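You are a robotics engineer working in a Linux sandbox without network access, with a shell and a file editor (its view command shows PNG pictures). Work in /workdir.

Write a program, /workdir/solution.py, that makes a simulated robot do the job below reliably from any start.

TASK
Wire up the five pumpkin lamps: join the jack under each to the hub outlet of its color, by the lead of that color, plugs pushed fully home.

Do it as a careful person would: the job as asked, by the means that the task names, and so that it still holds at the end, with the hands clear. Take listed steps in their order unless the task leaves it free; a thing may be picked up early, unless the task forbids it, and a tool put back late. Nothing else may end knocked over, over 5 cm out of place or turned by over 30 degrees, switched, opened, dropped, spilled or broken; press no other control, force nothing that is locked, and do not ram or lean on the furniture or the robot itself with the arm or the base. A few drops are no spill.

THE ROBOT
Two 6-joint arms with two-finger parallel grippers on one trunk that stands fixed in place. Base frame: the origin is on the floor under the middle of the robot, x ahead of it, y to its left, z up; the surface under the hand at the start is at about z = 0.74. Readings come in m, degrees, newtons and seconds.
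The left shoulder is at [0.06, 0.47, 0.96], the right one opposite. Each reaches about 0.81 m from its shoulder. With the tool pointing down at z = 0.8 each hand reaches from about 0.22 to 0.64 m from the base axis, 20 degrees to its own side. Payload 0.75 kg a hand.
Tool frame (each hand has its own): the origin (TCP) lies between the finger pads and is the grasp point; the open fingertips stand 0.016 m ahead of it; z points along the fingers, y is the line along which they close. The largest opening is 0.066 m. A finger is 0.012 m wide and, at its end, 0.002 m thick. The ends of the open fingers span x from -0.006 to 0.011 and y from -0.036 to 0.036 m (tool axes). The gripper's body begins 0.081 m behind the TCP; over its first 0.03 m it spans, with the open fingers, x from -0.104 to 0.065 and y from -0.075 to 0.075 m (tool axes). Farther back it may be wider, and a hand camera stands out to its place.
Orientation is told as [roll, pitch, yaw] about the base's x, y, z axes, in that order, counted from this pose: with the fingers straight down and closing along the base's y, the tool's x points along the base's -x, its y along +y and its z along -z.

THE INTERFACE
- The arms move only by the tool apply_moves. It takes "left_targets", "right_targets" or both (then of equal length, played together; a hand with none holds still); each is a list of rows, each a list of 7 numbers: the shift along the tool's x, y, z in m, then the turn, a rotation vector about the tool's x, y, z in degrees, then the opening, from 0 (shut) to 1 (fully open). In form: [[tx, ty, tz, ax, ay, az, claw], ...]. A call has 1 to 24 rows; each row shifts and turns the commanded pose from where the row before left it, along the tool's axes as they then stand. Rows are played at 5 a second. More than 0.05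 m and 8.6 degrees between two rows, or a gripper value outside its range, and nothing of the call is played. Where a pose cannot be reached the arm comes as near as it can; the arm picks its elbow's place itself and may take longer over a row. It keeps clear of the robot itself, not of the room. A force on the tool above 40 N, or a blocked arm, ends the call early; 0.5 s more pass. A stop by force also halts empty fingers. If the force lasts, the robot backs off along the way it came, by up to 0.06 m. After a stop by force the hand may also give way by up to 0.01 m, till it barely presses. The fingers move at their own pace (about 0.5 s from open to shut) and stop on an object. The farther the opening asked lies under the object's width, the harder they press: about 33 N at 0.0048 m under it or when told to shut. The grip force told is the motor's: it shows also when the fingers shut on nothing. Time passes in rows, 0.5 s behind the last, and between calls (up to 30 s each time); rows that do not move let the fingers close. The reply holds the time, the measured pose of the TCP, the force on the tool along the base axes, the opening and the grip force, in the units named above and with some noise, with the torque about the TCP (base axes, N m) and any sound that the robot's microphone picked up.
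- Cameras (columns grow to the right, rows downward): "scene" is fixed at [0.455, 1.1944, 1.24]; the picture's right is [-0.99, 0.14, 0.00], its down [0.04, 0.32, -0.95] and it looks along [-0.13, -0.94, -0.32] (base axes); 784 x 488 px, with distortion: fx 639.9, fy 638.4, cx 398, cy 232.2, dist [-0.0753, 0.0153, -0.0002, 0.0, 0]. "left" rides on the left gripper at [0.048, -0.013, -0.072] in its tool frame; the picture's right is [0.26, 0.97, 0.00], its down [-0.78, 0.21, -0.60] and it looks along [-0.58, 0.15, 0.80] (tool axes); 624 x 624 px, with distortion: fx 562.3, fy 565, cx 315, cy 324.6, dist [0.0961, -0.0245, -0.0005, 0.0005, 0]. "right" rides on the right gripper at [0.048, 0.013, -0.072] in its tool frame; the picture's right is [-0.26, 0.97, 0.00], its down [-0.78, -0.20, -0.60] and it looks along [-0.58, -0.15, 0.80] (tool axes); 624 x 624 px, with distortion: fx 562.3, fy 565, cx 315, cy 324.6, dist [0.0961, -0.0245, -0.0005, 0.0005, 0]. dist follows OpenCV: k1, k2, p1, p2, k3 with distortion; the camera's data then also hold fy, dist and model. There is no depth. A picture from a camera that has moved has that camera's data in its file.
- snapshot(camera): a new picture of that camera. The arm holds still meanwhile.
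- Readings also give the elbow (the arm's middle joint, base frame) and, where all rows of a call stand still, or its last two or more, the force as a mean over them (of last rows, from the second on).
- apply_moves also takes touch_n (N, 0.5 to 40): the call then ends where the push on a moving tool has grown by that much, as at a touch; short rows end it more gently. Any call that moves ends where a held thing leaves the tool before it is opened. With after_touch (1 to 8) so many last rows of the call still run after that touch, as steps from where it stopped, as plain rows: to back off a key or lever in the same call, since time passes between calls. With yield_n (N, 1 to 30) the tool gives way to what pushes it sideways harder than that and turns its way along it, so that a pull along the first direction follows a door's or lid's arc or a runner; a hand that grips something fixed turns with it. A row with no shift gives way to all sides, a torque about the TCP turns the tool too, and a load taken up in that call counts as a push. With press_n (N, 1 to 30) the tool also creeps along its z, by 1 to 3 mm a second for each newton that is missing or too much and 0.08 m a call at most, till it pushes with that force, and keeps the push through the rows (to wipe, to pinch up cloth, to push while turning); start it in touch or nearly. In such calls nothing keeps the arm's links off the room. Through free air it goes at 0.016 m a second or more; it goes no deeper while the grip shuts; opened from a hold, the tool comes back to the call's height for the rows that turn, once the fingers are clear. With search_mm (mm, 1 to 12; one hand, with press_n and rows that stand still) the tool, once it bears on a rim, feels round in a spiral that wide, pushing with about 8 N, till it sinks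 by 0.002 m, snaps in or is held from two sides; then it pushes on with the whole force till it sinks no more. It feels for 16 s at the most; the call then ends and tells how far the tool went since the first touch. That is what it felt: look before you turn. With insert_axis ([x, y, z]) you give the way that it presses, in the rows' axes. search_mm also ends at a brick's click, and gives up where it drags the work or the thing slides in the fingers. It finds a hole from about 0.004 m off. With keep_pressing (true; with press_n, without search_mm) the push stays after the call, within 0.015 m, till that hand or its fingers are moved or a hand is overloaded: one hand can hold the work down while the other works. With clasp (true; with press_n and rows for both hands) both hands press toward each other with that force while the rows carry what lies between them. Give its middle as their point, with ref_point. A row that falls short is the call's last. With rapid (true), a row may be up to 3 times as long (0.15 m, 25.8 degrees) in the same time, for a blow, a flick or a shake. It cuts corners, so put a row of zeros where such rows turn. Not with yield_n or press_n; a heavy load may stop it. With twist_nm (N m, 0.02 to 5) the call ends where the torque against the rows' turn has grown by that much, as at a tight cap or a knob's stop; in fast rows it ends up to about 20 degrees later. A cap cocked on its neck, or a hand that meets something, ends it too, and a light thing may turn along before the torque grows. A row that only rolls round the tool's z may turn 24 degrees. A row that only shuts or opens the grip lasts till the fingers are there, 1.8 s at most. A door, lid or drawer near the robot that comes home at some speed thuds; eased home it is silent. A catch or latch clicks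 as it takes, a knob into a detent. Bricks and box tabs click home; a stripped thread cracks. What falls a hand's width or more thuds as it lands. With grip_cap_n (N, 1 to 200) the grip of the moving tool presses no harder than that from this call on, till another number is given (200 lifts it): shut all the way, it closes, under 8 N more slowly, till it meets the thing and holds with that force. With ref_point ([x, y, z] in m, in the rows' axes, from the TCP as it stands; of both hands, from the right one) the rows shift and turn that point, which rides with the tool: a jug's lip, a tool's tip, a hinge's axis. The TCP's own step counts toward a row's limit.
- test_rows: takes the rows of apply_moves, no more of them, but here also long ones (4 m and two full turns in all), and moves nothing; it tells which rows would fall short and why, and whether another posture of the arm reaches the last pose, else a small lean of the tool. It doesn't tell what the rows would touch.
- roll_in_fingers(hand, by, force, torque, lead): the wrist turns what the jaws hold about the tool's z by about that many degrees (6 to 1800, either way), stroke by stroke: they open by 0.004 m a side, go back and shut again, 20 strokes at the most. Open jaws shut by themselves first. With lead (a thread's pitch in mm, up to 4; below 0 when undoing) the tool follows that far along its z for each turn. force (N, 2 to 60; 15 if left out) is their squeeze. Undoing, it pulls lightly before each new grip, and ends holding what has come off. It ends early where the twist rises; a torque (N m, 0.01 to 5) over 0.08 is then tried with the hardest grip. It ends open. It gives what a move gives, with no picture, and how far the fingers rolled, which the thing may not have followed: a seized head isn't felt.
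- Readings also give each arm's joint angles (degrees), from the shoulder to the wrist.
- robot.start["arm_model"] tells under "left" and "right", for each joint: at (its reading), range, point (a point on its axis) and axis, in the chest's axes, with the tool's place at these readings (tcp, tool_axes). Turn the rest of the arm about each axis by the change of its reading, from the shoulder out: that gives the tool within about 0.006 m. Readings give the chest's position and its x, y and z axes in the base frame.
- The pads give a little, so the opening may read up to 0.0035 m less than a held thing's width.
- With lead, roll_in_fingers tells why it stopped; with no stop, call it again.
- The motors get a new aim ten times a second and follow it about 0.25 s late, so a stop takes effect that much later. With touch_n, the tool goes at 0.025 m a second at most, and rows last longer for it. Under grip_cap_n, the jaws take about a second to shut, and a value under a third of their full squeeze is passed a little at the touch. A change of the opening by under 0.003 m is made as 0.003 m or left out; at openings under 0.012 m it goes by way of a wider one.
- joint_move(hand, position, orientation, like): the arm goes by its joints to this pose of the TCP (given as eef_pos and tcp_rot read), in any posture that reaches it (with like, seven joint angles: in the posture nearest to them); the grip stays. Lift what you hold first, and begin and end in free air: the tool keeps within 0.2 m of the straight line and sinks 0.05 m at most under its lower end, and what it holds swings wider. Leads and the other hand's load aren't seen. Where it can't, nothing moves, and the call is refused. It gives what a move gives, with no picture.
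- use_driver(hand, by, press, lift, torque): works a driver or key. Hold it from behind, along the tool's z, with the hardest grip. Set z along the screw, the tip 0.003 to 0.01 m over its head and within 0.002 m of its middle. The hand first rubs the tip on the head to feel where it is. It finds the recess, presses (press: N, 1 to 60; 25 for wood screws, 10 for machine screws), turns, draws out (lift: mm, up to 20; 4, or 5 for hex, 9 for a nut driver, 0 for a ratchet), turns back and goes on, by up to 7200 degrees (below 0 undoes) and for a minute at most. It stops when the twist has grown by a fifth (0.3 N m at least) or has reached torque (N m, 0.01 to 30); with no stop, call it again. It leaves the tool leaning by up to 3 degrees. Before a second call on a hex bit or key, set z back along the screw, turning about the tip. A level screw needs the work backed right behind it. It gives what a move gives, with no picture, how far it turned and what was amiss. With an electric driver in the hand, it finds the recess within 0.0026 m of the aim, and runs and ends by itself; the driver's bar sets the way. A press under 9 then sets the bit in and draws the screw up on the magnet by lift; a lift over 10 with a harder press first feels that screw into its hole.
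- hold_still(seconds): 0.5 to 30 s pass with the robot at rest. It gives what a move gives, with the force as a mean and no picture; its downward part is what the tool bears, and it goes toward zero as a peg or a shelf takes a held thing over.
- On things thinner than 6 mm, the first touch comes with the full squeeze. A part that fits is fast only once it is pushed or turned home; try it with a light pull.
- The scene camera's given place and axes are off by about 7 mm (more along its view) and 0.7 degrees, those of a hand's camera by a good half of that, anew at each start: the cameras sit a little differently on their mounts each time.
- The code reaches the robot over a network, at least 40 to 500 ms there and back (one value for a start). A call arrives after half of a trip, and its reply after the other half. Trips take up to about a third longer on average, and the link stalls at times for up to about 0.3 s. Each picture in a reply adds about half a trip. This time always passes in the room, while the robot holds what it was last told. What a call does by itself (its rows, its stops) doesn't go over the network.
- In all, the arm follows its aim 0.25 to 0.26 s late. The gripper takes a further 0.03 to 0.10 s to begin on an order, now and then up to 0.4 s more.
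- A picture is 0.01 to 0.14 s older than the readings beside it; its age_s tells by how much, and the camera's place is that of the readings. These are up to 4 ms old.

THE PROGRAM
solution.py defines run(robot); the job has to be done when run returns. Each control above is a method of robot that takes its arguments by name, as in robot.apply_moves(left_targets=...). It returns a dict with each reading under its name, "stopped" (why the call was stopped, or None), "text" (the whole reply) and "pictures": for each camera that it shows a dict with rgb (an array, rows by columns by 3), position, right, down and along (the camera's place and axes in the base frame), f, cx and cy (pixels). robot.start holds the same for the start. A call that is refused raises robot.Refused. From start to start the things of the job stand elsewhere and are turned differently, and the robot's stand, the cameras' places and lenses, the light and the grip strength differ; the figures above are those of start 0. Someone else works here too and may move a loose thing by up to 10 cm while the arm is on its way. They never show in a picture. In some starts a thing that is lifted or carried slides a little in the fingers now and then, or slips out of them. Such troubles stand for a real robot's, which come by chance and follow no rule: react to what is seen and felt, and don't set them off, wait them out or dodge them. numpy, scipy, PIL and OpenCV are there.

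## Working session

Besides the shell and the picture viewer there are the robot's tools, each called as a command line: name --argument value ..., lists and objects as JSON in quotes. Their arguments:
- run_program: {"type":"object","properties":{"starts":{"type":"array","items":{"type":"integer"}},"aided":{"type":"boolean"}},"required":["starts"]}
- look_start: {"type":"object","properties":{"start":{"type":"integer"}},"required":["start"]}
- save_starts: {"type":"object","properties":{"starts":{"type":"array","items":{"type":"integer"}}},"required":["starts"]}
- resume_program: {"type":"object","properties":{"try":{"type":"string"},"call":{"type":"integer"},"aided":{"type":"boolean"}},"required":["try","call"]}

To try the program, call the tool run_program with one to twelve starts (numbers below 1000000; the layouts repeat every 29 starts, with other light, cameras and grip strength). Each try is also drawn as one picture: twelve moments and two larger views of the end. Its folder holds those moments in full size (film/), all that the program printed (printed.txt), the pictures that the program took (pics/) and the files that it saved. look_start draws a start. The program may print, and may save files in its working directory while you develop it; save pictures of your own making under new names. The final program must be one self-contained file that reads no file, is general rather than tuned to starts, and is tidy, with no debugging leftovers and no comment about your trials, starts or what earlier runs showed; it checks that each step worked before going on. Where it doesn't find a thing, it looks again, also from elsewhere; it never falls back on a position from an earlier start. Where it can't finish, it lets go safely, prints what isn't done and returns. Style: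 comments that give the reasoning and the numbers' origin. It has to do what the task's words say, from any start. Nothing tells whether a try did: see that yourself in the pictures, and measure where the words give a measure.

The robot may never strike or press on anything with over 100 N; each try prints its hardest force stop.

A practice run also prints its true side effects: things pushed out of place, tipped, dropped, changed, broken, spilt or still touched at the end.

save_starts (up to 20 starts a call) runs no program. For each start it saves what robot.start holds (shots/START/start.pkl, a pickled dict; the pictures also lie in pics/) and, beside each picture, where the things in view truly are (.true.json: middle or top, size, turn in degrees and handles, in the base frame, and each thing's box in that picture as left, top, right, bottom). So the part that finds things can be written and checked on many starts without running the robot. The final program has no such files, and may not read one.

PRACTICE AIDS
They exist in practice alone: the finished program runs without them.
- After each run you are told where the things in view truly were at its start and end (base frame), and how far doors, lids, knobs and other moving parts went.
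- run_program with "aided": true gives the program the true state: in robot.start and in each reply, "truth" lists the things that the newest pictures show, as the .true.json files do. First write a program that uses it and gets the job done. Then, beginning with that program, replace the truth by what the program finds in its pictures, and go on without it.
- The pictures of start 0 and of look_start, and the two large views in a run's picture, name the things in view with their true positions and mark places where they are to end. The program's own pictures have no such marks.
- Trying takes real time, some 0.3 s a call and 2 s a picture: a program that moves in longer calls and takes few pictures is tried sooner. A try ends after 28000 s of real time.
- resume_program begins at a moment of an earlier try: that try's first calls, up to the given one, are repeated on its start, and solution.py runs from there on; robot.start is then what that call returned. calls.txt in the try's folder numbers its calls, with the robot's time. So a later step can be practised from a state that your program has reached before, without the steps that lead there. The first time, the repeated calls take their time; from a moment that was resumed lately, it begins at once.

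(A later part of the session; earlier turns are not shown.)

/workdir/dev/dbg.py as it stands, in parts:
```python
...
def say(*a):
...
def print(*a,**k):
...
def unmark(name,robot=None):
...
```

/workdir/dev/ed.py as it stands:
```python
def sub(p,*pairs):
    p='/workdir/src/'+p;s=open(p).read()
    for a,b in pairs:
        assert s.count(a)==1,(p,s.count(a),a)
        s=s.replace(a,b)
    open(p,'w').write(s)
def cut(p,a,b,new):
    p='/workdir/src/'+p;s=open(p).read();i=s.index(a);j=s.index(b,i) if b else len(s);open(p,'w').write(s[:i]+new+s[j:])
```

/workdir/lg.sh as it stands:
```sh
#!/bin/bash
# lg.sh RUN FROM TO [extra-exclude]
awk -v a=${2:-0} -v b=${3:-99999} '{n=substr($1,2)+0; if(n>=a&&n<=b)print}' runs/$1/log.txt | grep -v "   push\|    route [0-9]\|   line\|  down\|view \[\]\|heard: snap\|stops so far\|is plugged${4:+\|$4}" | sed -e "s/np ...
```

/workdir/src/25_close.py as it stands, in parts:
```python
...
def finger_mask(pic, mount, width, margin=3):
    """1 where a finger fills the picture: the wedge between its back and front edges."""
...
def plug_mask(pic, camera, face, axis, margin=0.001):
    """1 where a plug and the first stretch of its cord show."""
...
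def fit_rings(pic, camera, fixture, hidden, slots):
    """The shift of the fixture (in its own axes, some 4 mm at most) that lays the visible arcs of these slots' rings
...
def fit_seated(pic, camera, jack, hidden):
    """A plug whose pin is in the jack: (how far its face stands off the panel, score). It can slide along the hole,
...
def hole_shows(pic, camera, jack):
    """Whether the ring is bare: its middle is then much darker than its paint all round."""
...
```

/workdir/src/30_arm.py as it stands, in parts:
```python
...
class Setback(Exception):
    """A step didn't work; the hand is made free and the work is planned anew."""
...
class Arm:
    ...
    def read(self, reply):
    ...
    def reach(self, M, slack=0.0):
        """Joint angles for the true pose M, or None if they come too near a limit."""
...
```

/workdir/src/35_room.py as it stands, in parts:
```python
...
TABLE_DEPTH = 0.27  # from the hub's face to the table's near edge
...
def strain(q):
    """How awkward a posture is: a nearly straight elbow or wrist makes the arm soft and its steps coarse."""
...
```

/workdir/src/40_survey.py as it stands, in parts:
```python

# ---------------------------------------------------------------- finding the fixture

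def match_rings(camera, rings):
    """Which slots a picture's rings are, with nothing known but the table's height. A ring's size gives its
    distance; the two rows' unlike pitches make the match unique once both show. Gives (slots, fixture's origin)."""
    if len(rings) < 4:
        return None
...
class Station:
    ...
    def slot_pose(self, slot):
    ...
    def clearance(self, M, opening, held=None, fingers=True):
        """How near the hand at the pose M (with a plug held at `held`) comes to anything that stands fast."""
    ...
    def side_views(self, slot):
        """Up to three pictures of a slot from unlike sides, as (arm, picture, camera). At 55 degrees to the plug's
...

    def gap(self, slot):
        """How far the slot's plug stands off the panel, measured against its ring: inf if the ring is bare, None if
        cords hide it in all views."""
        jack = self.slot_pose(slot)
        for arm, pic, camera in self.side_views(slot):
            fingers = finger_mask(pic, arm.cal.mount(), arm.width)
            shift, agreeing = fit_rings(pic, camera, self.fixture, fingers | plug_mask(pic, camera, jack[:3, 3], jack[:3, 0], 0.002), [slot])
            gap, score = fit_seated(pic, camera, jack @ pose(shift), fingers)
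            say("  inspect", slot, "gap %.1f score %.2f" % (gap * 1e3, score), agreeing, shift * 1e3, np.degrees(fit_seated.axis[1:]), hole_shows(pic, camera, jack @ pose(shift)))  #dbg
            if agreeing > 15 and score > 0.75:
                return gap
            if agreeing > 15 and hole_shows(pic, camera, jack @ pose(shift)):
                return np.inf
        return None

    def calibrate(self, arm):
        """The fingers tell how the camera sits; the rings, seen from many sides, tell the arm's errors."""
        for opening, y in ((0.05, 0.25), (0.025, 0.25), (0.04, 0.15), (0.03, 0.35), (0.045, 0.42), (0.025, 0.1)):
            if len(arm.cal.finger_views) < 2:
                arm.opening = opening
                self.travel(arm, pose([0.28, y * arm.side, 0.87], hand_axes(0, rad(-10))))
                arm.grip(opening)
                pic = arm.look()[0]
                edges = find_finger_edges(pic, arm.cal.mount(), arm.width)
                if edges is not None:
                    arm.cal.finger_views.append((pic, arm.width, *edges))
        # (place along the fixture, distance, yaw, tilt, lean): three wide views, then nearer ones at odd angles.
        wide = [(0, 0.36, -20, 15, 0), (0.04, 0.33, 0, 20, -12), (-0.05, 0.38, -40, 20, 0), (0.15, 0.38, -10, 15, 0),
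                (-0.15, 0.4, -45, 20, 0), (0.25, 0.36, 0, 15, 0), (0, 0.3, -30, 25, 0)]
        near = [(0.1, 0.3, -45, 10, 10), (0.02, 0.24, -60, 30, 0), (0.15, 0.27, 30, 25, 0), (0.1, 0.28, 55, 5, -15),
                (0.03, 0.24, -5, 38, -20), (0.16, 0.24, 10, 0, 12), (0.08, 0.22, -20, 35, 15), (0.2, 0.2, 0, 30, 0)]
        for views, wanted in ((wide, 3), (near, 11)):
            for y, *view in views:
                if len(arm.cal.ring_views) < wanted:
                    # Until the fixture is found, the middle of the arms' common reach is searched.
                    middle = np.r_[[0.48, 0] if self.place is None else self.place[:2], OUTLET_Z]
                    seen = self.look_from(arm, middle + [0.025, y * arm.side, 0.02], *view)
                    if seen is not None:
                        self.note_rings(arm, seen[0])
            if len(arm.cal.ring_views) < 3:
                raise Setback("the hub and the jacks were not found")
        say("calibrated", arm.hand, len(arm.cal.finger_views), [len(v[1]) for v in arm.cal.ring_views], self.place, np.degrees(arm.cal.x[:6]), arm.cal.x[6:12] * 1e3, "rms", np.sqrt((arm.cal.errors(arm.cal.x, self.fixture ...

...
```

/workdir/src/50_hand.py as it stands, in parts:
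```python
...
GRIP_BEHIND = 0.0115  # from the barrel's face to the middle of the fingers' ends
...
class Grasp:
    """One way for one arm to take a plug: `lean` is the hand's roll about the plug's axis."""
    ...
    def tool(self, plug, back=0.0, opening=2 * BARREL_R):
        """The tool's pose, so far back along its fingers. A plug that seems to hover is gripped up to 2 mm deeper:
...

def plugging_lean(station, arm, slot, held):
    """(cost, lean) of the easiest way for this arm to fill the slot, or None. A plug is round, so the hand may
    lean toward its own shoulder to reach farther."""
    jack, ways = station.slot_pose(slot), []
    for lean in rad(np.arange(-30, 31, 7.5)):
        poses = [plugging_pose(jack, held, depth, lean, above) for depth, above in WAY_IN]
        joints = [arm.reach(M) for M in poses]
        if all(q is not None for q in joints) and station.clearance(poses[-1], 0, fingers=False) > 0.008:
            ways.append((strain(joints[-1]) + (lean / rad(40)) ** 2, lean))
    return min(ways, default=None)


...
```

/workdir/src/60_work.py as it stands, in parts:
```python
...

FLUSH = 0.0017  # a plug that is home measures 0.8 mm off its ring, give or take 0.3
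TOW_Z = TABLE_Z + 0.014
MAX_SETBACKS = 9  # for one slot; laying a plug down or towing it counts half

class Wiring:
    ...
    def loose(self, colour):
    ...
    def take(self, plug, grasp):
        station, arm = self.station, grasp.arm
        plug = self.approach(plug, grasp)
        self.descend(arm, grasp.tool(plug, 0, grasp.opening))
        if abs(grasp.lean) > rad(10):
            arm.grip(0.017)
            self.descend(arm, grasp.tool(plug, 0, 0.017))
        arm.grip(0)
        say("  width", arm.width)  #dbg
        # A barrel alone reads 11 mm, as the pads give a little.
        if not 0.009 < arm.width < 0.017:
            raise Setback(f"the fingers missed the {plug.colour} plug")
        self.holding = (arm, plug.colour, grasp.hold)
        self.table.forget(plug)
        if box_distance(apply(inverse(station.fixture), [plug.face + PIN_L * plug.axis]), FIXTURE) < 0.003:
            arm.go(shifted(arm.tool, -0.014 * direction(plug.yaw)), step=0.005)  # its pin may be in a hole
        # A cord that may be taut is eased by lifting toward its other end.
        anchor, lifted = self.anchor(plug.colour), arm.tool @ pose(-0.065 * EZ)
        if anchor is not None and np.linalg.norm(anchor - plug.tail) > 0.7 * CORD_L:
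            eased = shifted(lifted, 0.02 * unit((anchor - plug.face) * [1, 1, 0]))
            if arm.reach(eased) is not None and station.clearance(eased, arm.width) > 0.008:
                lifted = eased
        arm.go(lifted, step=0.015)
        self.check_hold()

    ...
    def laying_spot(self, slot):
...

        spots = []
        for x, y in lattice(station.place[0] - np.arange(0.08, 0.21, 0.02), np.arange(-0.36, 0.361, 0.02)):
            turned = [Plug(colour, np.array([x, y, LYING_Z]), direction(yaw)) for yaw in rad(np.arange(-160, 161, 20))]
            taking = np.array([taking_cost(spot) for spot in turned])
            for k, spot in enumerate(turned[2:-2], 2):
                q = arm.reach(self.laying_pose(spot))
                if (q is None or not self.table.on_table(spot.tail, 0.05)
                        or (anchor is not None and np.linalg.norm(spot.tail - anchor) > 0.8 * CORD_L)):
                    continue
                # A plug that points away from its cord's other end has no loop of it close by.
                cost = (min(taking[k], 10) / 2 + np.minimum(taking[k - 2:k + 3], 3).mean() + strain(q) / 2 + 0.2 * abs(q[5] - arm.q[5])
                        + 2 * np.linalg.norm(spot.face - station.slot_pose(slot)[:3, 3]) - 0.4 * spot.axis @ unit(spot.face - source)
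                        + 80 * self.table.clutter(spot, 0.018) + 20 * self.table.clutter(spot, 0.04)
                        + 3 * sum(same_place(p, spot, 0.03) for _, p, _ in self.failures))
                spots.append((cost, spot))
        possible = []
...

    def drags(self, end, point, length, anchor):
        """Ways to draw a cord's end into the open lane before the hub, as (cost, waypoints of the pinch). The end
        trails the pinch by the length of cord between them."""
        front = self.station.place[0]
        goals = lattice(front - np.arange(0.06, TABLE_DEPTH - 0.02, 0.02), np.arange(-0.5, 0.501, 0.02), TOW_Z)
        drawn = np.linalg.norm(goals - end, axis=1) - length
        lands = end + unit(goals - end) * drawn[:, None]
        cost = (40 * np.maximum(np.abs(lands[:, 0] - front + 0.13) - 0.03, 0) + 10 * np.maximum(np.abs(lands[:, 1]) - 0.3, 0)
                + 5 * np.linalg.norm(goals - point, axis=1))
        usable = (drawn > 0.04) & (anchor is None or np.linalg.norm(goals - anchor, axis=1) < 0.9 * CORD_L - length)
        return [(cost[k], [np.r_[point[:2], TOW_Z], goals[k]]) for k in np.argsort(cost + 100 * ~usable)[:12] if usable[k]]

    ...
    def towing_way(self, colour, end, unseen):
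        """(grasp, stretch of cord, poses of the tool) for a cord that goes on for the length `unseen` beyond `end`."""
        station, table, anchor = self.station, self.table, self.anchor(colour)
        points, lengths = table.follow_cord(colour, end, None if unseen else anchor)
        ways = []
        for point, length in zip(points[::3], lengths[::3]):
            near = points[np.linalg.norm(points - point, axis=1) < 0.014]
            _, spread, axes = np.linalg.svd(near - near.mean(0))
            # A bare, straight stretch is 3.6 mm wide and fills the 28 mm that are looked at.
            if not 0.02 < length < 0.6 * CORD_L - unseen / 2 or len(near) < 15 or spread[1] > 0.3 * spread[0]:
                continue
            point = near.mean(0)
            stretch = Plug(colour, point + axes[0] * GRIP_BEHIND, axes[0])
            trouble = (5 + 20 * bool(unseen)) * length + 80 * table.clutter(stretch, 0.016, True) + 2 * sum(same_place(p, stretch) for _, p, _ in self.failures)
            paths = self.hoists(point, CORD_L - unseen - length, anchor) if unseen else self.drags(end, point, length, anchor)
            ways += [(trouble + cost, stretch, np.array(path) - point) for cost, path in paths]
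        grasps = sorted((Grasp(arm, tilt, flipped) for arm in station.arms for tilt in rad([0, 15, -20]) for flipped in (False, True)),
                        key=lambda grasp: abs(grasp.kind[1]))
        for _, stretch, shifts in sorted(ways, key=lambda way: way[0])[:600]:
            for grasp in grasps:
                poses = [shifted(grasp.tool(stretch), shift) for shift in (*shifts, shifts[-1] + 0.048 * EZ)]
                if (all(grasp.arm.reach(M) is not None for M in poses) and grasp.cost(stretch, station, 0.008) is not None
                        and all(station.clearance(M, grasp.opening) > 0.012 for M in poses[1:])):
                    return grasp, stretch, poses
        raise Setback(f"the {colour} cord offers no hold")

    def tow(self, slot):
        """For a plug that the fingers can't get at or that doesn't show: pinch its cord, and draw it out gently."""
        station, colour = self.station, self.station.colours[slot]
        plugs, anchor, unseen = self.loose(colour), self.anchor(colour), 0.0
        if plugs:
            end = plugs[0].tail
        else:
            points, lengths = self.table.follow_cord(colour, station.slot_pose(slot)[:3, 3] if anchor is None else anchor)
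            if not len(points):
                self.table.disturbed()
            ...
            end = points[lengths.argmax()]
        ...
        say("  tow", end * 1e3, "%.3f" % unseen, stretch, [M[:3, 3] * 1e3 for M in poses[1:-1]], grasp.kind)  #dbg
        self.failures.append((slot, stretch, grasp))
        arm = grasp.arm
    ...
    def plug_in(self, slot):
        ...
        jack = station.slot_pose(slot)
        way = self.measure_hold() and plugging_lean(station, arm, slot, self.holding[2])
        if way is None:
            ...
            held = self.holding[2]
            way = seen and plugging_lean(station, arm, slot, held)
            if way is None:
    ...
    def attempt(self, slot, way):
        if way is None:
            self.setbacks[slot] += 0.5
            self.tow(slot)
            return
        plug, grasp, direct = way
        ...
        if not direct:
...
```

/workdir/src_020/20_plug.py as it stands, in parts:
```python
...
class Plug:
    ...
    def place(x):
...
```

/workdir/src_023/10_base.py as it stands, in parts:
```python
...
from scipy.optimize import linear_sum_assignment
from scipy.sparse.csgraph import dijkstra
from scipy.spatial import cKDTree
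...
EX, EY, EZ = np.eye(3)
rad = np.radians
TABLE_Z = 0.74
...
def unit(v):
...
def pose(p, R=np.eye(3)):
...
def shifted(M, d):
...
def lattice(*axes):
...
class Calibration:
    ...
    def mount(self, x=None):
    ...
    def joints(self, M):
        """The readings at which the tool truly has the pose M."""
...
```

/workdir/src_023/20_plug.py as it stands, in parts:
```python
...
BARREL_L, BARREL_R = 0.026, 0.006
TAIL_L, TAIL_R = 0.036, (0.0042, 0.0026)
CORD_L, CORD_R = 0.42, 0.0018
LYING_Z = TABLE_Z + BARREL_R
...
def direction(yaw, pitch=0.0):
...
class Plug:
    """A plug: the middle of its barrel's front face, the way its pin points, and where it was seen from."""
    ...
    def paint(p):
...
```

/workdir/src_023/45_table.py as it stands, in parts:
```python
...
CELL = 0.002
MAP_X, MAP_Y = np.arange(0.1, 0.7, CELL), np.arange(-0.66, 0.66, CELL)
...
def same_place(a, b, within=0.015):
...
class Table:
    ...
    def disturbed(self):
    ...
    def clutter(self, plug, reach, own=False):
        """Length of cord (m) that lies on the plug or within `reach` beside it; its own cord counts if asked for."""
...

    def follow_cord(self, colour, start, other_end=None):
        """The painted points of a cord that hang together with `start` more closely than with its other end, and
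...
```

```bash
cd /workdir && python3 - <<'E'
import sys;sys.path.insert(0,'dev')
from ed import *
sub('20_plug.py',('CORD_L, CORD_R = 0.42, 0.0018','CORD_L, CORD_R = 0.49, 0.0018'))
cut('45_table.py','    def follow_cord',None,'''    def follow_cord(self, colour, start):
        """The painted points of a cord, and how far along it each lies from `start` (nan if they don't hang together).
        Gaps of up to 4 cm, where it passes under something, are bridged, but count fivefold in finding the way."""
        i, j = np.nonzero(self.paint[colour])
        points = np.c_[MAP_X[i], MAP_Y[j]]
        for plug in self.plugs:
            points = points[np.linalg.norm(points - plug.face[:2], axis=1) > BARREL_L] if plug.colour == colour else points
        points = np.vstack([start[:2], points])
        tree = cKDTree(points)
        steps = tree.sparse_distance_matrix(tree, 0.04, output_type="coo_matrix").tocsr()
        steps.data += 4 * np.maximum(steps.data - 1.5 * CELL, 0)
        cost, before = dijkstra(steps, indices=0, return_predecessors=True)
        lengths = np.where(np.isfinite(cost), 0.0, np.nan)
        for k in np.argsort(cost):
            if before[k] >= 0:
                lengths[k] = lengths[before[k]] + np.linalg.norm(points[k] - points[before[k]])
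        return np.c_[points, np.full(len(points), TABLE_Z + CORD_R)][1:], lengths[1:]
''')
sub('60_work.py',('> 0.7 * CORD_L:','> 0.6 * CORD_L:'),('> 0.8 * CORD_L)):','> 0.7 * CORD_L)):'),('TOW_Z = TABLE_Z + 0.014\n',''))
cut('60_work.py','    def drags','        grasps = sorted((Grasp(arm, tilt, flipped)','''    def drags(self, end, point, length, anchor, free):
        """Ways to draw a cord's end into the open lane before the hub, as (cost, waypoints of the pinch). The end
        trails the pinch by `length` of cord, and `free` of it lie between the pinch and the plugged end."""
        front, height = self.station.place[0], TABLE_Z + np.clip(length / 4, 0.014, 0.06)
        goals = lattice(front - np.arange(0.06, TABLE_DEPTH - 0.02, 0.02), np.arange(-0.5, 0.501, 0.02), height)
        drawn = np.linalg.norm(goals - end, axis=1) - length
        lands = end + unit(goals - end) * drawn[:, None]
        cost = (40 * np.maximum(np.abs(lands[:, 0] - front + 0.13) - 0.03, 0) + 10 * np.maximum(np.abs(lands[:, 1]) - 0.3, 0)
                + 5 * np.linalg.norm(goals - point, axis=1))
        usable = (drawn > 0.04) & (anchor is None or np.linalg.norm(goals - anchor, axis=1) < free)
        return [(cost[k], [np.r_[point[:2], height], goals[k]]) for k in np.argsort(cost + 100 * ~usable)[:12] if usable[k]]

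    def hoists(self, point, anchor, free):
        """The same for a plug that hangs over the table's edge, and whose weight would undo a short drag. The pinch
        swings about the plugged end: high up, then down to one side."""
        ways = []
        for share, slope, side in lattice([1, 0.85], rad([90, 75, 60, 45]), [-1, 1]):
            swing = [direction(np.pi, slope), direction(side * (np.pi - slope), rad(45)), direction(side * rad(100))]
            path = [anchor + min(share * free, 0.25) * way for way in swing]
            ways.append((5 * (1 - share) - slope + abs(path[-1][1] - point[1]), [point + 0.02 * EZ, *path]))
        return ways

    def towing_way(self, colour, end, hanging):
        """(grasp, stretch of cord, poses of the tool) for drawing out the cord's end."""
        station, table, anchor = self.station, self.table, self.anchor(colour)
        points, lengths = table.follow_cord(colour, end)
        frees = np.full(len(points), np.inf)
        if anchor is not None:
            # A way over the map's cells is up to 8 % longer than the cord.
            frees = np.fmax(0.92 * table.follow_cord(colour, anchor)[1], np.linalg.norm(points - anchor, axis=1))
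        ways = []
        for point, length, free in zip(points[::3], lengths[::3], frees[::3]):
            near = points[np.linalg.norm(points - point, axis=1) < 0.014]
            _, spread, axes = np.linalg.svd(near - near.mean(0))
            # A bare, straight stretch is 3.6 mm wide and fills the 28 mm that are looked at.
            if length > 0.02 and free > 0.1 and len(near) >= 15 and spread[1] < 0.3 * spread[0]:
                point = near.mean(0)
                stretch = Plug(colour, point + axes[0] * GRIP_BEHIND, axes[0])
                trouble = ((5 + 20 * hanging) * length + 80 * table.clutter(stretch, 0.016, True)
                           + 2 * sum(same_place(p, stretch) for _, p, _ in self.failures))
                paths = self.hoists(point, anchor, free) if hanging else self.drags(end, point, length, anchor, free)
                ways += [(trouble + cost, stretch, np.array(path) - point) for cost, path in paths]
''')
cut('60_work.py','        for _, stretch, shifts in sorted(ways','        raise Setback(f"the {colour} cord offers no hold")','''        possible = {}
        for _, stretch, shifts in sorted(ways, key=lambda way: way[0]):
            if stretch not in possible:
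                possible[stretch] = [grasp for grasp in grasps if grasp.cost(stretch, station, 0.008) is not None]
            for grasp in possible[stretch]:
                poses = [shifted(grasp.tool(stretch), shift) for shift in (*shifts, shifts[-1] + 0.048 * EZ)]
                if (all(grasp.arm.reach(M) is not None for M in poses)
                        and all(station.clearance(M, grasp.opening) > 0.012 for M in poses[1:])):
                    return grasp, stretch, poses
''')
cut('60_work.py','        plugs, anchor, unseen = self.loose','        self.failures.append((slot, stretch, grasp))','''        plugs, anchor, hanging = self.loose(colour), self.anchor(colour), False
        if plugs:
            end = plugs[0].tail
        else:
            points, lengths = self.table.follow_cord(colour, station.slot_pose(slot)[:3, 3] if anchor is None else anchor)
            if np.isnan(lengths).all():
                self.table.disturbed()
                raise Setback(f"the {colour} lead is not to be seen")
            end = points[np.nanargmax(lengths)]
            hanging = anchor is not None and end[0] < station.place[0] - TABLE_DEPTH + 0.02
        grasp, stretch, poses = self.towing_way(colour, end, hanging)
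        say("  tow", end * 1e3, hanging, stretch, [M[:3, 3] * 1e3 for M in poses[1:-1]], grasp.kind)  #dbg
''')
cut('40_survey.py','    def gap','    def calibrate','''    def gap(self, slot):
        """How far the slot's plug stands off the panel, measured against its ring: inf if the ring is bare, None if
        cords hide it in all views. A plug that seems to stand off is measured from a second side too."""
        jack, gaps = self.slot_pose(slot), []
        for arm, pic, camera in self.side_views(slot):
            fingers = finger_mask(pic, arm.cal.mount(), arm.width)
            hidden = fingers | plug_mask(pic, camera, jack[:3, 3], jack[:3, 0], 0.002)
            shift, agreeing = fit_rings(pic, camera, self.fixture, hidden, [slot])
            gap, score = fit_seated(pic, camera, jack @ pose(shift), fingers)
            say("  inspect", slot, "gap %.1f score %.2f" % (gap * 1e3, score), agreeing, shift * 1e3, np.degrees(fit_seated.axis[1:]), hole_shows(pic, camera, jack @ pose(shift)))  #dbg
            if agreeing > 15 and score > 0.72:
                gaps.append(gap)
                if gap < FLUSH or len(gaps) == 2:
                    break
            elif agreeing > 15 and hole_shows(pic, camera, jack @ pose(shift)):
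                return np.inf
        return np.mean(gaps) if gaps else None

''')
sub('60_work.py',('FLUSH = 0.0017  # a plug that is home measures 0.8 mm off its ring, give or take 0.3\n',''))
sub('40_survey.py',('''------ finding the fixture

''','''------ finding the fixture

FLUSH = 0.0015  # a plug that is home measures 0.5 mm off its ring, give or take 0.3


'''))
sub('50_hand.py',('def plugging_lean(station, arm, slot, held):','def plugging_lean(station, arm, slot, held, slack=0.0):'),
('''        joints = [arm.reach(M) for M in poses]
        if all(q is not None for q in joints) and station.clearance(poses[-1], 0, fingers=False) > 0.008:
            ways.append((strain(joints[-1]) + (lean / rad(40)) ** 2, lean))''','''        joints = [arm.reach(M, slack) for M in poses]
        if all(q is not None for q in joints) and station.clearance(poses[-1], 0, fingers=False) > 0.008:
            ways.append((strain(joints[-1]) + (lean / rad(40)) ** 2, lean))'''))
sub('60_work.py',('plugging_lean(station, arm, slot, self.holding[2])','plugging_lean(station, arm, slot, self.holding[2], rad(3))'),
('way = seen and plugging_lean(station, arm, slot, held)','way = seen and plugging_lean(station, arm, slot, held, rad(3))'))
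E
python3 build.py; cat > dev/t1.py <<'E'
exec(open('/workdir/dev/hook.py').read())
import time,glob,re
for run,n,c in (('024_start7',557,'yellow'),('024_start7',713,'yellow'),('023_start7',637,'yellow'),('023_start7',1059,'yellow'),('023_start13',489,'white'),('023_start13',594,'white'),('023_start13',795,'white')):
    n=min((int(re.search(r'_(\d+).pkl',f)[1]) for f in glob.glob(f'runs/{run}/state_*.pkl')),key=lambda k:abs(k-n))
    job=unmark(f'runs/{run}/state_{n}.pkl');S=job.station;anchor=job.anchor(c);ps=job.loose(c)
    pts,L=job.table.follow_cord(c,anchor);end=ps[0].tail if ps else pts[np.nanargmax(L)]
    print(run,n,anchor*1e3,end*1e3,ps,'seen %.3f'%np.nanmax(L));t=time.time()
    try:
        g,st,poses=job.towing_way(c,end,not ps);print('  ',g.kind,st,[M[:3,3]*1e3 for M in poses],'%.1f'%(time.time()-t))
    except Setback as e:print(e,time.time()-t)
E
python3 dev/t1.py; cat build.py
```

```text
024_start7 557 [ 400.5 -102.1  770. ] [192.3 265.  745.9] [y(188.5,300.8,746.1,96,0|0.85)] seen 0.529
   ('right', np.float64(0.2617993877991494), True) y(234.5,-8.3,741.8,-18,-0|1.00) [array([224.4,  -5. , 816.3]), array([ 377.8, -260.3,  816.3]), array([ 377.8, -260.3,  864.3])] 2.8
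024_start7 713 [ 400.5 -102.1  770. ] [192.2 265.  745.9] [y(188.2,300.8,746.1,96,0|0.88)] seen nan
   ('right', np.float64(0.2617993877991494), True) y(228.6,-5.8,741.8,-18,-0|1.00) [array([218.5,  -2.5, 816.3]), array([ 377.8, -240.3,  816.3]), array([ 377.8, -240.3,  864.3])] 3.1
023_start7 637 [ 400.7 -101.8  770. ] [ 172.  -112.   741.8] [] seen 0.237
   ('right', np.float64(0.2617993877991494), True) y(227.4,-106.6,741.8,7,-0|1.00) [array([ 216.8, -107.8,  778.1]), array([ 401.5, -101.7,  973.2]), array([ 401.5, -233.9,  918.5]), array([ 369.1, -285.8,  786.3]), array([ 369.1, -285.8,  834.3])] 0.1
023_start7 1059 [ 400.7 -101.8  770. ] [172.  -76.  741.8] [] seen 0.265
   ('right', np.float64(0.2617993877991494), True) y(212.0,-72.9,741.8,1,0|1.00) [array([201.3, -73. , 778.1]), array([ 345.3, -101.8,  996.2]), array([ 361.8, -250.2,  939.9]), array([ 363.8, -315.8,  786.3]), array([ 363.8, -315.8,  834.3])] 0.3
023_start13 489 [ 454.6 -197.2  770. ] [ 226.  -194.   741.8] [] seen 0.258
   ('right', np.float64(0.0), False) w(274.3,-183.5,741.8,21,-0|1.00) [array([ 266.7, -186.4,  776.5]), array([ 457.8, -196. ,  984.4]), array([ 457.8, -337.2,  925.9]), array([ 423.1, -392.7,  784.7]), array([ 423.1, -392.7,  832.7])] 1.0
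023_start13 594 [ 454.6 -197.2  770. ] [ 226.  -174.   741.8] [] seen 0.302
   ('right', np.float64(0.0), False) w(273.0,-176.5,741.8,4,-0|1.00) [array([ 264.9, -177. ,  776.5]), array([ 458., -197., 1027.]), array([ 458. , -368.4,  956. ]), array([ 415.9, -435.6,  784.7]), array([ 415.9, -435.6,  832.7])] 1.6
023_start13 795 [ 454.6 -197.2  770. ] [ 226.  -174.   741.8] [] seen 0.275
   ('right', np.float64(0.2617993877991494), False) w(293.7,-166.6,741.8,17,-0|1.00) [array([ 281.9, -170.3,  778.1]), array([ 453.8, -197.5,  983.7]), array([453.8, -57.9, 925.9]), array([419.5,  -3.1, 786.3]), array([419.5,  -3.1, 834.3])] 1.1
"""build.py            dev build;   build.py final   tidy build;   build.py STATE.pkl [code]   resume build"""
import glob,sys
src=''.join(open(f).read() for f in sorted(glob.glob('/workdir/src/*.py')))
if sys.argv[1:]==['final']:
    src=''.join(l for l in src.splitlines(True) if not l.rstrip().endswith('#dbg'))
else:
    src+='\n'+open('/workdir/dev/dbg.py').read()
    if sys.argv[1:]:
        code=sys.argv[2] if sys.argv[2:] else 'job.work()'
        src+='\ndef run(robot):\n    robot=Spy(robot);job=unmark(%r,robot)\n'%('/workdir/'+sys.argv[1])+''.join('    '+l+'\n' for l in code.split('\n'))
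compile(src,'solution.py','exec');open('/workdir/solution.py','w').write(src)/workdir/dev/t1.py:7: RuntimeWarning: All-NaN slice encountered
  print(run,n,anchor*1e3,end*1e3,ps,'seen %.3f'%np.nanmax(L));t=time.time()
```

```bash
cd /workdir && grep -n "^from\|^import" src/10_base.py && python3 - <<'E'
import sys;sys.path.insert(0,'dev')
from ed import *
cut('45_table.py','        points = np.vstack([start[:2], points])',None,'''        if len(points) < 20:
            raise Setback(f"the {colour} cord is not to be seen")
        tree = cKDTree(points)
        steps = tree.sparse_distance_matrix(tree, 0.04, output_type="coo_matrix").tocsr()
        steps.data += 4 * np.maximum(steps.data - 1.5 * CELL, 0)
        pieces, away = connected_components(steps)[1], np.linalg.norm(points - start[:2], axis=1)
        first = np.argmin(away + (np.bincount(pieces)[pieces] < 20))  # 20 cells are 2 cm of cord; less is a speck
        cost, before = dijkstra(steps, indices=first, return_predecessors=True)
        lengths = np.where(np.isfinite(cost), away[first], np.nan)
        for k in np.argsort(cost):
            if before[k] >= 0:
                lengths[k] = lengths[before[k]] + np.linalg.norm(points[k] - points[before[k]])
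        return np.c_[points, np.full(len(points), TABLE_Z + CORD_R)], lengths
''')
sub('10_base.py',('import dijkstra','import connected_components, dijkstra'))
sub('60_work.py',('''            if np.isnan(lengths).all():
                self.table.disturbed()
                raise Setback(f"the {colour} lead is not to be seen")
''',''),
('''            # A way over the map's cells is up to 8 % longer than the cord.
            frees = np.fmax(0.92 * table''','''            # A way over the map's cells is some 5 % longer than the cord; a tenth is kept as slack.
            frees = 0.9 * np.fmax(0.95 * table'''),
('''            self.setbacks[slot] += 0.5
            self.tow(slot)''','''            self.setbacks[slot] += 0.5
            self.table.disturbed()  # whatever comes of this, the table is looked at anew
            self.tow(slot)'''))
E
python3 build.py; python3 dev/t1.py;  python3 build.py runs/024_start7/state_557.pkl "job.setbacks[:]=0;job.table.fresh=set(VIEWS+SLANTED_VIEWS)
job.work()
job.finish()"; cp solution.py /tmp/sol_a.py
```

```text
1:import numpy as np
2:import cv2
3:from scipy.ndimage import map_coordinates
4:from scipy.optimize import linear_sum_assignment
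5:from scipy.sparse.csgraph import dijkstra
6:from scipy.spatial import cKDTree
024_start7 557 [ 400.5 -102.1  770. ] [192.3 265.  745.9] [y(188.5,300.8,746.1,96,0|0.85)] seen 0.529
   ('right', np.float64(0.2617993877991494), True) y(234.5,-8.3,741.8,-18,-0|1.00) [array([224.4,  -5. , 816.3]), array([ 377.8, -260.3,  816.3]), array([ 377.8, -260.3,  864.3])] 2.8
024_start7 713 [ 400.5 -102.1  770. ] [192.2 265.  745.9] [y(188.2,300.8,746.1,96,0|0.88)] seen 0.498
   ('right', np.float64(0.2617993877991494), True) y(228.6,-5.8,741.8,-18,-0|1.00) [array([218.5,  -2.5, 816.3]), array([ 377.8, -240.3,  816.3]), array([ 377.8, -240.3,  864.3])] 2.8
023_start7 637 [ 400.7 -101.8  770. ] [ 172.  -112.   741.8] [] seen 0.237
   ('right', np.float64(0.2617993877991494), True) y(227.4,-106.6,741.8,7,-0|1.00) [array([ 216.8, -107.8,  778.1]), array([ 401.5, -101.7,  954.5]), array([ 401.5, -220.7,  905.2]), array([ 372.3, -267.4,  786.3]), array([ 372.3, -267.4,  834.3])] 0.1
023_start7 1059 [ 400.7 -101.8  770. ] [172.  -76.  741.8] [] seen 0.265
   ('right', np.float64(0.2617993877991494), True) y(212.0,-72.9,741.8,1,0|1.00) [array([201.3, -73. , 778.1]), array([ 401.5, -101.8,  988.2]), array([ 401.5, -244.6,  929.1]), array([ 366.5, -300.6,  786.3]), array([ 366.5, -300.6,  834.3])] 0.2
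023_start13 489 [ 454.6 -197.2  770. ] [ 226.  -194.   741.8] [] seen 0.258
   ('right', np.float64(0.0), True) w(274.3,-183.5,741.8,21,-0|1.00) [array([ 260.4, -188.8,  776.5]), array([ 451.4, -198.4,  970.3]), array([451.4, -67.2, 915.9]), array([419.2, -15.7, 784.7]), array([419.2, -15.7, 832.7])] 1.2
023_start13 594 [ 454.6 -197.2  770. ] [ 226.  -174.   741.8] [] seen 0.302
   ('right', np.float64(0.0), False) w(273.0,-176.5,741.8,4,-0|1.00) [array([ 264.9, -177. ,  776.5]), array([ 458. , -197. , 1009.9]), array([ 458. , -356.2,  943.9]), array([ 418.9, -418.8,  784.7]), array([ 418.9, -418.8,  832.7])] 1.5
023_start13 795 [ 454.6 -197.2  770. ] [ 226.  -174.   741.8] [] seen 0.275
   ('right', np.float64(0.0), True) w(293.7,-166.6,741.8,17,-0|1.00) [array([ 279.5, -171. ,  776.5]), array([ 451.3, -198.2,  968.2]), array([451.3, -68.5, 914.4]), array([419.5, -17.5, 784.7]), array([419.5, -17.5, 832.7])] 1.2
```

resume_program --try "024_start7" --call 557

```text
start 7: the program ran to its end; ended at 1141 s after 246 calls; force stops 0; side effects: none; picture: runs/025_start7/film.png
truly, at the start (base frame, m): orange lead middle [0.214, -0.371, 0.742]; green lead middle [0.327, 0.367, 0.742]; green lead plug middle [0.356, 0.225, 0.746], turned 32.0 degrees; green lead plug middle [0.395, 0.239, 0.746], turned -166.0 degrees; white lead middle [0.368, -0.464, 0.742]; white lead plug middle [0.422, -0.329, 0.746], turned -9.0 degrees; white lead plug middle [0.459, -0.35, 0.746], turned 144.0 degrees; purple lead middle [0.329, -0.031, 0.742]; purple lead plug middle [0.328, -0.175, 0.746], turned -175.0 degrees; purple lead plug middle [0.369, -0.169, 0.746], turned -176.0 degrees; yellow lead middle [0.209, 0.245, 0.742]; yellow lead plug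 middle [0.188, 0.388, 0.746], turned 176.0 degrees; yellow lead plug middle [0.23, 0.388, 0.746], turned 176.0 degrees; battery hub switch middle [0.473, -0.146, 0.802], slid to 0.012 (shut 0.0, open 0.012)
truly, at the end (base frame, m): orange lead middle [0.347, 0.121, 0.78]; orange lead plug middle [0.426, -0.002, 0.77], turned 89.0 degrees; orange lead plug middle [0.486, 0.21, 0.823], turned -71.0 degrees; green lead middle [0.335, 0.103, 0.769]; green lead plug middle [0.486, 0.08, 0.824], turned 99.0 degrees; green lead plug middle [0.426, 0.046, 0.77], turned -99.0 degrees; white lead middle [0.342, -0.051, 0.769]; white lead plug middle [0.486, -0.05, 0.824], turned -77.0 degrees; white lead plug middle [0.427, -0.146, 0.77], turned 89.0 degrees; purple lead middle [0.346, -0.154, 0.762]; purple lead plug middle [0.427, -0.05, 0.77], turned 91.0 degrees; purple lead plug middle [0.486, -0.18, 0.824], turned 99.0 degrees; yellow lead middle [0.359, -0.216, 0.772]; yellow lead plug middle [0.486, -0.31, 0.823], turned -91.0 degrees; yellow lead plug middle [0.427, -0.098, 0.77], turned -88.0 degrees
truly, parts that move: battery hub switch slides from 0 (shut) to 12 (open) mm: 12 at the start, 12 to 12 on the way, 12 at the end
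All five lamps are wired up.
```

```bash
cd /workdir && ./lg.sh 025_start7 0 640 "route\|view" | cut -c1-200 | head -40; ls runs/023_start13/state_4*; python3 build.py runs/023_start13/state_489.pkl "job.setbacks=np.zeros(10);job.failures=[];job.table.disturbed()
job.work()
job.finish()"
```

```text
[557] mark t=0 [0, 1, 2, 4, 6, 7, 8]
[557] == slot 5 yellow jack None
[557]   tow [192.3 265.  745.9] False y(234.5,-8.3,741.8,-18,-0|1.00) [([ 377.8, -260.3,  816.3])] ('right', (0.2617993877991494), True)
[570]   width 0.0022
[576] mark t=797 [0, 1, 2, 4, 6, 7, 8]
[580] == slot 5 yellow jack (y(269.4,9.2,746.0,119,-0|0.91), 'right', ([-0.8,  0. ,  0.6]), 'lean 0', True)
[585]   seen y(270.4,7.9,747.9,120,-6|0.99) was y(269.4,9.2,746.0,119,-0|0.91) yellow
[589]   width 0.0111
[592]   held [-0.9  0.1  3.3] [-0.   0.4 -0.8] bite 8.4 score 0.94 w 0.0111
[596]   held [-2.   0.3  3.5] [-0.   0.6 -0.1] bite 8.7 score 0.91 w 0.0111
[596]   rings [-0.6  0.3 -0. ] 50 lean -15 [ 38.6  17.7 124.4 -67.5  32.6  91.4]
[614]    end [ 8.7 -0.1 -0. ] True [-15.1  -3.8   0.8]
[617] mark t=862 [0, 1, 2, 4, 5, 6, 7, 8]
[628] == slot 3 orange outlet (o(206.9,-529.3,746.0,-83,0|0.93), 'right', ([-1.,  0.,  0.]), 'lean -22', False)
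[632]   seen o(205.5,-531.0,745.0,-82,1|0.99) was o(206.9,-529.3,746.0,-83,0|0.93) orange
[637]   width 0.0111
[638]   spot o(337.0,20.0,746.0,0,0|1.00) 0.5996410878419578
runs/023_start13/state_435.pkl
runs/023_start13/state_489.pkl
```

resume_program --try "023_start13" --call 489

```text
start 13: the program ran to its end; ended at 1004 s after 275 calls; force stops 0; side effects: none; picture: runs/026_start13/film.png
truly, at the start (base frame, m): orange lead middle [0.401, -0.323, 0.743]; orange lead plug middle [0.386, -0.467, 0.746], turned -179.0 degrees; orange lead plug middle [0.427, -0.465, 0.746], turned -176.0 degrees; green lead middle [0.305, 0.144, 0.743]; green lead plug middle [0.27, 0.005, 0.746], turned -5.0 degrees; green lead plug middle [0.311, -0.002, 0.746], turned -4.0 degrees; white lead middle [0.337, -0.332, 0.742]; white lead plug middle [0.251, -0.217, 0.746], turned 50.0 degrees; white lead plug middle [0.288, -0.198, 0.746], turned 22.0 degrees; purple lead middle [0.372, -0.174, 0.743]; purple lead plug middle [0.433, -0.305, 0.746], turned 25.0 degrees; purple lead plug middle [0.466, -0.283, 0.746], turned -152.0 degrees; yellow lead middle [0.334, 0.2, 0.743]; yellow lead plug middle [0.262, 0.324, 0.746], turned -164.0 degrees; yellow lead plug middle [0.302, 0.342, 0.746], turned -159.0 degrees; battery hub switch middle [0.523, -0.196, 0.802], slid to 0.012 (shut 0.0, open 0.012)
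truly, at the end (base frame, m): orange lead middle [0.461, -0.002, 0.828]; orange lead plug middle [0.537, 0.16, 0.824], turned 91.0 degrees; orange lead plug middle [0.477, -0.052, 0.77], turned -94.0 degrees; green lead middle [0.449, -0.085, 0.809]; green lead plug middle [0.536, 0.029, 0.824], turned 136.0 degrees; green lead plug middle [0.477, -0.004, 0.77], turned 91.0 degrees; white lead middle [0.391, -0.103, 0.782]; white lead plug middle [0.476, -0.196, 0.77], turned -77.0 degrees; purple lead middle [0.402, -0.194, 0.776]; purple lead plug middle [0.536, -0.23, 0.824], turned 89.0 degrees; purple lead plug middle [0.476, -0.1, 0.77], turned 81.0 degrees; yellow lead middle [0.478, -0.218, 0.815]; yellow lead plug middle [0.536, -0.36, 0.825], turned 90.0 degrees; yellow lead plug middle [0.476, -0.148, 0.77], turned 91.0 degrees
truly, parts that move: battery hub switch slides from 0 (shut) to 12 (open) mm: 12 at the start, 12 to 12 on the way, 12 at the end
All five lamps are wired up.
```

```bash
cd /workdir && ./lg.sh 026_start13 0 900 "route\|held\|rings\|mark" | cut -c1-200 | head -70;  python3 build.py runs/023_start7/state_637.pkl "job.setbacks=np.zeros(10);job.failures=[];job.table.disturbed()
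job.work()
job.finish()"
```

```text
[496] view [o(393.8,-454.7,746.0,-71,-0|0.97)]
[499] view [o(393.3,-454.1,746.0,-71,-0|1.00)]
[503] view [y(270.4,236.2,746.0,127,0|0.92)]
[506] view [y(270.7,238.0,746.0,126,-0|0.86)]
[515] view [y(269.8,236.3,746.0,126,-0|1.00)]
[528] view [o(394.0,-453.7,746.0,-71,0|0.95)]
[528] == slot 7 white jack None
[528]   tow [ 226.  -152.   741.8] True w(254.7,-162.1,741.8,-20,0|1.00) [([ 455.4, -197.5, 1036. ]), array([ 455.4, -374.1,  962.9]), array([ 412. , -443.5,  786.3])] ('
[536]   width 0.0008
[548] view [w(421.0,-236.3,746.0,56,0|0.72)]
[551] view [o(391.7,-456.3,746.0,-73,-0|0.97), w(420.7,-234.8,746.0,55,-0|0.81)]
[551] == slot 7 white jack (w(420.7,-234.8,746.0,55,-0|0.81), 'right', ([-0.8,  0. ,  0.6]), 'lean 8', True)
[556]   seen w(419.7,-236.4,747.4,55,-4|0.91) was w(420.7,-234.8,746.0,55,-0|0.81) white
[559]   width 0.0112
[587]    end [8.5 1.4 1.8] True [-18.9  -7.    0.3]
[593] view [o(391.1,-456.1,746.0,-73,-0|1.00)]
[597] view [y(269.9,235.9,746.0,127,-0|0.93)]
[601] == slot 9 orange jack (o(391.1,-456.1,746.0,-73,-0|1.00), 'right', ([-0.8,  0. ,  0.6]), 'lean 0', False)
[605]   seen o(391.5,-453.7,746.2,-73,-0|0.97) was o(391.1,-456.1,746.0,-73,-0|1.00) orange
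[608]   width 0.0112
[609]   spot o(370.4,-100.0,746.0,-60,0|1.00) 1.1747394528999635
[621] view [o(379.0,-85.3,746.0,-5,0|0.91)]
[621] == slot 9 orange jack (o(379.0,-85.3,746.0,-5,0|0.91), 'left', ([-0.8,  0. ,  0.6]), 'lean -8', True)
[626]   seen o(378.9,-85.0,747.3,-5,-0|0.99) was o(379.0,-85.3,746.0,-5,0|0.91) orange
[629]   width 0.0112
[656]    end [ 8.6 -0.4  0.3] True [-14.2   6.9  -0.7]
[662] view [y(270.1,237.9,746.0,127,-0|0.90)]
[665] view [y(270.4,236.3,746.0,127,-0|0.85)]
[669] == slot 5 yellow jack (y(270.1,237.9,746.0,127,-0|0.90), 'left', ([-0.8,  0. ,  0.6]), 'lean 8', False)
[674]   seen y(269.7,235.9,747.1,127,-1|0.96) was y(270.1,237.9,746.0,127,-0|0.90) yellow
[678]   width 0.011
[679]   spot y(290.4,100.0,746.0,80,0|1.00) 1.9429470736047971
[688] view [y(269.9,112.2,746.0,120,-0|0.86)]
[688] == slot 5 yellow jack (y(269.9,112.2,746.0,120,-0|0.86), 'right', ([-0.8,  0. ,  0.6]), 'lean 0', True)
[693]   seen y(269.6,109.5,747.6,120,0|1.00) was y(269.9,112.2,746.0,120,-0|0.86) yellow
[698]   width 0.0107
[728]    end [ 9.8 -0.   0.3] True [-14.3  -1.4  -0.3]
[734]   inspect 0 gap 1.2 score 0.93 32 [-0.8 -0.5  0.5] [-0.7 -0.1] False
[737]   inspect 1 gap 0.5 score 0.90 28 [-0.8 -0.6  0.3] [0.8 0.4] False
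[740]   inspect 2 gap 0.1 score 1.00 31 [-0.9 -0.3  0.2] [ 1.  -0.4] False
[743]   inspect 3 gap 0.3 score 0.99 30 [-0.9 -0.4  0.4] [0.5 0.5] False
[746]   inspect 4 gap 0.4 score 0.95 30 [-0.4 -0.2 -0. ] [0.6 0.6] False
[749]   inspect 5 gap 0.3 score 0.78 30 [-0.3 -1.1 -0.8] [-0.3 -0.9] False
[752]   inspect 6 gap 0.3 score 0.97 32 [-0.8 -1.3 -0.3] [ 0.5 -0.3] False
[755]   inspect 7 gap 0.2 score 0.95 32 [-0.9 -1.4 -0.1] [ 0.6 -0.1] False
[758]   inspect 8 gap -0.2 score 0.98 31 [-0.4 -1.1 -0.2] [2.7 0.8] False
[762]   inspect 9 gap 0.1 score 1.00 31 [ 0.4  0.3 -0.4] [-0.4  0.1] False
[764] PRINT All five lamps are wired up.
```

resume_program --try "023_start7" --call 637

```text
start 7: the program ran to its end; ended at 1560 s after 440 calls; force stops 0; side effects: none; picture: runs/027_start7/film.png
truly, at the start (base frame, m): orange lead middle [0.214, -0.371, 0.742]; green lead middle [0.327, 0.367, 0.742]; green lead plug middle [0.356, 0.225, 0.746], turned 32.0 degrees; green lead plug middle [0.395, 0.239, 0.746], turned -166.0 degrees; white lead middle [0.368, -0.464, 0.742]; white lead plug middle [0.422, -0.329, 0.746], turned -9.0 degrees; white lead plug middle [0.459, -0.35, 0.746], turned 144.0 degrees; purple lead middle [0.329, -0.031, 0.742]; purple lead plug middle [0.328, -0.175, 0.746], turned -175.0 degrees; purple lead plug middle [0.369, -0.169, 0.746], turned -176.0 degrees; yellow lead middle [0.209, 0.245, 0.742]; yellow lead plug middle [0.188, 0.388, 0.746], turned 176.0 degrees; yellow lead plug middle [0.23, 0.388, 0.746], turned 176.0 degrees; battery hub switch middle [0.473, -0.146, 0.802], slid to 0.012 (shut 0.0, open 0.012)
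truly, at the end (base frame, m): orange lead middle [0.362, 0.098, 0.771]; orange lead plug middle [0.487, 0.21, 0.824], turned 89.0 degrees; orange lead plug middle [0.426, -0.002, 0.769], turned -103.0 degrees; green lead middle [0.343, 0.118, 0.768]; green lead plug middle [0.486, 0.08, 0.823], turned -116.0 degrees; green lead plug middle [0.427, 0.046, 0.77], turned -92.0 degrees; white lead middle [0.374, -0.026, 0.78]; white lead plug middle [0.485, -0.049, 0.824], turned -95.0 degrees; white lead plug middle [0.426, -0.145, 0.77], turned 89.0 degrees; purple lead middle [0.367, -0.043, 0.772]; purple lead plug middle [0.486, -0.18, 0.824], turned -110.0 degrees; purple lead plug middle [0.425, -0.049, 0.77], turned 86.0 degrees; yellow lead middle [0.224, -0.13, 0.695]; yellow lead plug middle [0.426, -0.098, 0.77], turned -94.0 degrees
truly, parts that move: battery hub switch slides from 0 (shut) to 12 (open) mm: 12 at the start, 12 to 12 on the way, 12 at the end
Setback: the fingers missed the yellow cord.
Setback: the fingers missed the yellow cord.
Setback: the left arm was stopped: stopped in row 1 (left hand): the held thing left the tool; the commanded pose is now the measured one.
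Setback: the fingers missed the yellow cord.
Setback: the yellow cord offers no hold.
Setback: the fingers missed the yellow cord.
Setback: the fingers missed the yellow cord.
Not done: the yellow jack.
```

```bash
cd /workdir && grep -v "   push\|route\|   line\|held \[\|rings\|mark\|view\|stops so far" runs/027_start7/log.txt | cut -c1-190 | sed 's/array//g;s/np.float64//g' | head -90; ls runs/027_start7/pics | tr '\n' ' ' | head -c 600; head -3 runs/027_start7/calls.txt
```

```text
[676] == slot 5 yellow jack None
[676]   tow [ 172.  -122.   741.8] True y(228.6,-111.9,741.8,16,0|1.00) [([ 401.5, -101.6,  957.4]), ([ 401.5, -222.5,  907.3]), ([ 371.8, -270. ,  786.3])] ('right', np.float
[684]   down [ 0.5  0.8 -0.2] [2.6 2.4 7.5]
[685]   width 0.0016
[731] == slot 5 yellow jack None
[731]   tow [ 170.  -182.   741.8] True y(274.8,-142.1,741.8,6,0|1.00) [([ 397.3, -102.2,  915.4]), ([ 397.3, -194.6,  877.1]), ([ 374.6, -230.9,  784.7])] ('right', np.float6
[738]   down [-0.1 -0.2  0.3] [0.7 0.5 2.1]
[739]   width 0.0
[743]   bears [-5.3 -6.8 14. ]
[744]   down [-1.1 -0.4  1. ] [ 1.5 -1.1  7.7]
[745]   width 0.0
[746] PRINT Setback: the fingers missed the yellow cord.
[787] == slot 5 yellow jack None
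[787]   tow [ 170.  -182.   741.8] True y(234.5,-143.8,741.8,18,-0|1.00) [([ 401.5, -101.5,  953.7]), ([ 401.5, -219.9,  904.7]), ([ 372.4, -266.4,  786.3])] ('right', np.floa
[795]   down [-0.8 -0.7  0.3] [1.5 0.7 1.4]
[796]   width 0.0
[799]   bears [ -6.6 -10.2  14.2]
[800]   down [-1.5 -1.1  1.3] [ 1.2 -0.4  5.5]
[801]   width 0.0
[802] PRINT Setback: the fingers missed the yellow cord.
[811] == slot 9 orange jack (o(379.3,-82.7,746.0,-89,-0|0.80), 'left', ([-1. ,  0. ,  0.3]), 'lean 22', np.False_)
[816]   seen o(380.1,-81.7,746.5,-88,-0|0.85) was o(379.3,-82.7,746.0,-89,-0|0.80) None
[818]   down [ 0.3 -1.4 -0.3] [-4.4  5.1  9.4]
[819]   down [ 1.  -1.1 -0.5] [-4.9  6.8  7.4]
[820]   width 0.0111
[821]   spot o(357.2,220.0,746.0,40,0|1.00) 0.6002798719737019
[826]   !! ['stopped in row 1 (left hand): the held thing left the tool; the commanded pose is now the measured one']
[826] PRINT Setback: the left arm was stopped: stopped in row 1 (left hand): the held thing left the tool; the commanded pose is now the measured one.
[832] == slot 9 orange jack (o(389.2,140.7,746.0,-51,0|0.83), 'left', ([-0.8,  0. ,  0.6]), 'lean -8', True)
[836]   seen o(389.5,139.2,746.6,-51,0|1.00) was o(389.2,140.7,746.0,-51,0|0.83) orange
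[839]   down [-0.8 -1.7  0.5] [ 0.6 -2.   3.3]
[840]   width 0.0108
[869]   !! ['heard: snap']
[869]    end [ 9.3 -0.6  2.2] True [-20.6   4.6  -0.9]
[872] PRINT The orange jack is plugged.
[910] == slot 5 yellow jack None
[910]   tow [ 172.  -146.   741.8] True y(249.1,-123.6,741.8,-5,-0|1.00) [([ 397.3, -101.5,  940.8]), ([ 397.3, -211.8,  895. ]), ([ 370.2, -255.2,  784.7])] ('right', np.floa
[919]   down [ 0.3  0.6 -0.4] [-0.2 -3.2  0.6]
[920]   width 0.0
[925]   down [0.6 1.6 0.9] [0.5 2.3 8.2]
[926]   width 0.0
[927] PRINT Setback: the fingers missed the yellow cord.
[967] == slot 5 yellow jack None
[967] PRINT Setback: the yellow cord offers no hold.
[1005] == slot 5 yellow jack None
[1005]   tow [ 172.  -140.   741.8] True y(299.5,-125.1,741.8,2,0|1.00) [([ 397.3, -101.9,  893.2]), ([ 397.3, -178.6,  861.4]), ([ 378.4, -208.7,  784.7])] ('right', np.float
[1013]   down [ 0.5  1.  -0.4] [-0.6 -0.3  4.1]
[1014]   width 0.0
[1019]   down [0.9 0.8 1. ] [ 1.8  2.8 10.5]
[1020]   width 0.0
[1021] PRINT Setback: the fingers missed the yellow cord.
[1061] == slot 5 yellow jack None
[1061]   tow [ 270.  -124.   741.8] False y(304.1,-123.5,741.8,1,-0|1.00) [([ 340.6, -119.9,  768.7])] ('right', (0.0), False)
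[1068]   down [-0.9 -0.5 -0.3] [-1.9 -2.7  3.9]
[1069]   width 0.0
[1071]   bears [-2.8 -6.7 13.1]
[1072]   down [-0.3 -2.2  1.1] [-2.6 -3.1 12.3]
[1073]   width 0.0
[1074] PRINT Setback: the fingers missed the yellow cord.
[1077] PRINT Not done: the yellow jack.
1001_right.json 1001_right.png 1006_left.json 1006_left.png 1009_left.json 1009_left.png 1012_left.json 1012_left.png 1015_left.json 1015_left.png 1018_left.json 1018_left.png 1021_left.json 1021_left.png 1025_right.json 1025_right.png 1028_right.json 1028_right.png 1031_right.json 1031_right.png 1034_right.json 1034_right.png 1037_right.json 1037_right.png 1040_right.json 1040_right.png 1044_left.json 1044_left.png 1047_left.json 1047_left.png 1050_left.json 1050_left.png 1053_left.json 1053_left.png 1056_left.json 1056_left.png 1059_left.json 1059_left.png 1064_right.json 1064_right.png 10671 2.5 s apply_moves
2 4.4 s apply_moves
3 6.0 s apply_moves
```

```bash
cd /workdir && grep -c . runs/027_start7/calls.txt; python3 pics.py 027_start7 4 400 682 690 713 736 792 917 1011 1066
```

```text
1077
```

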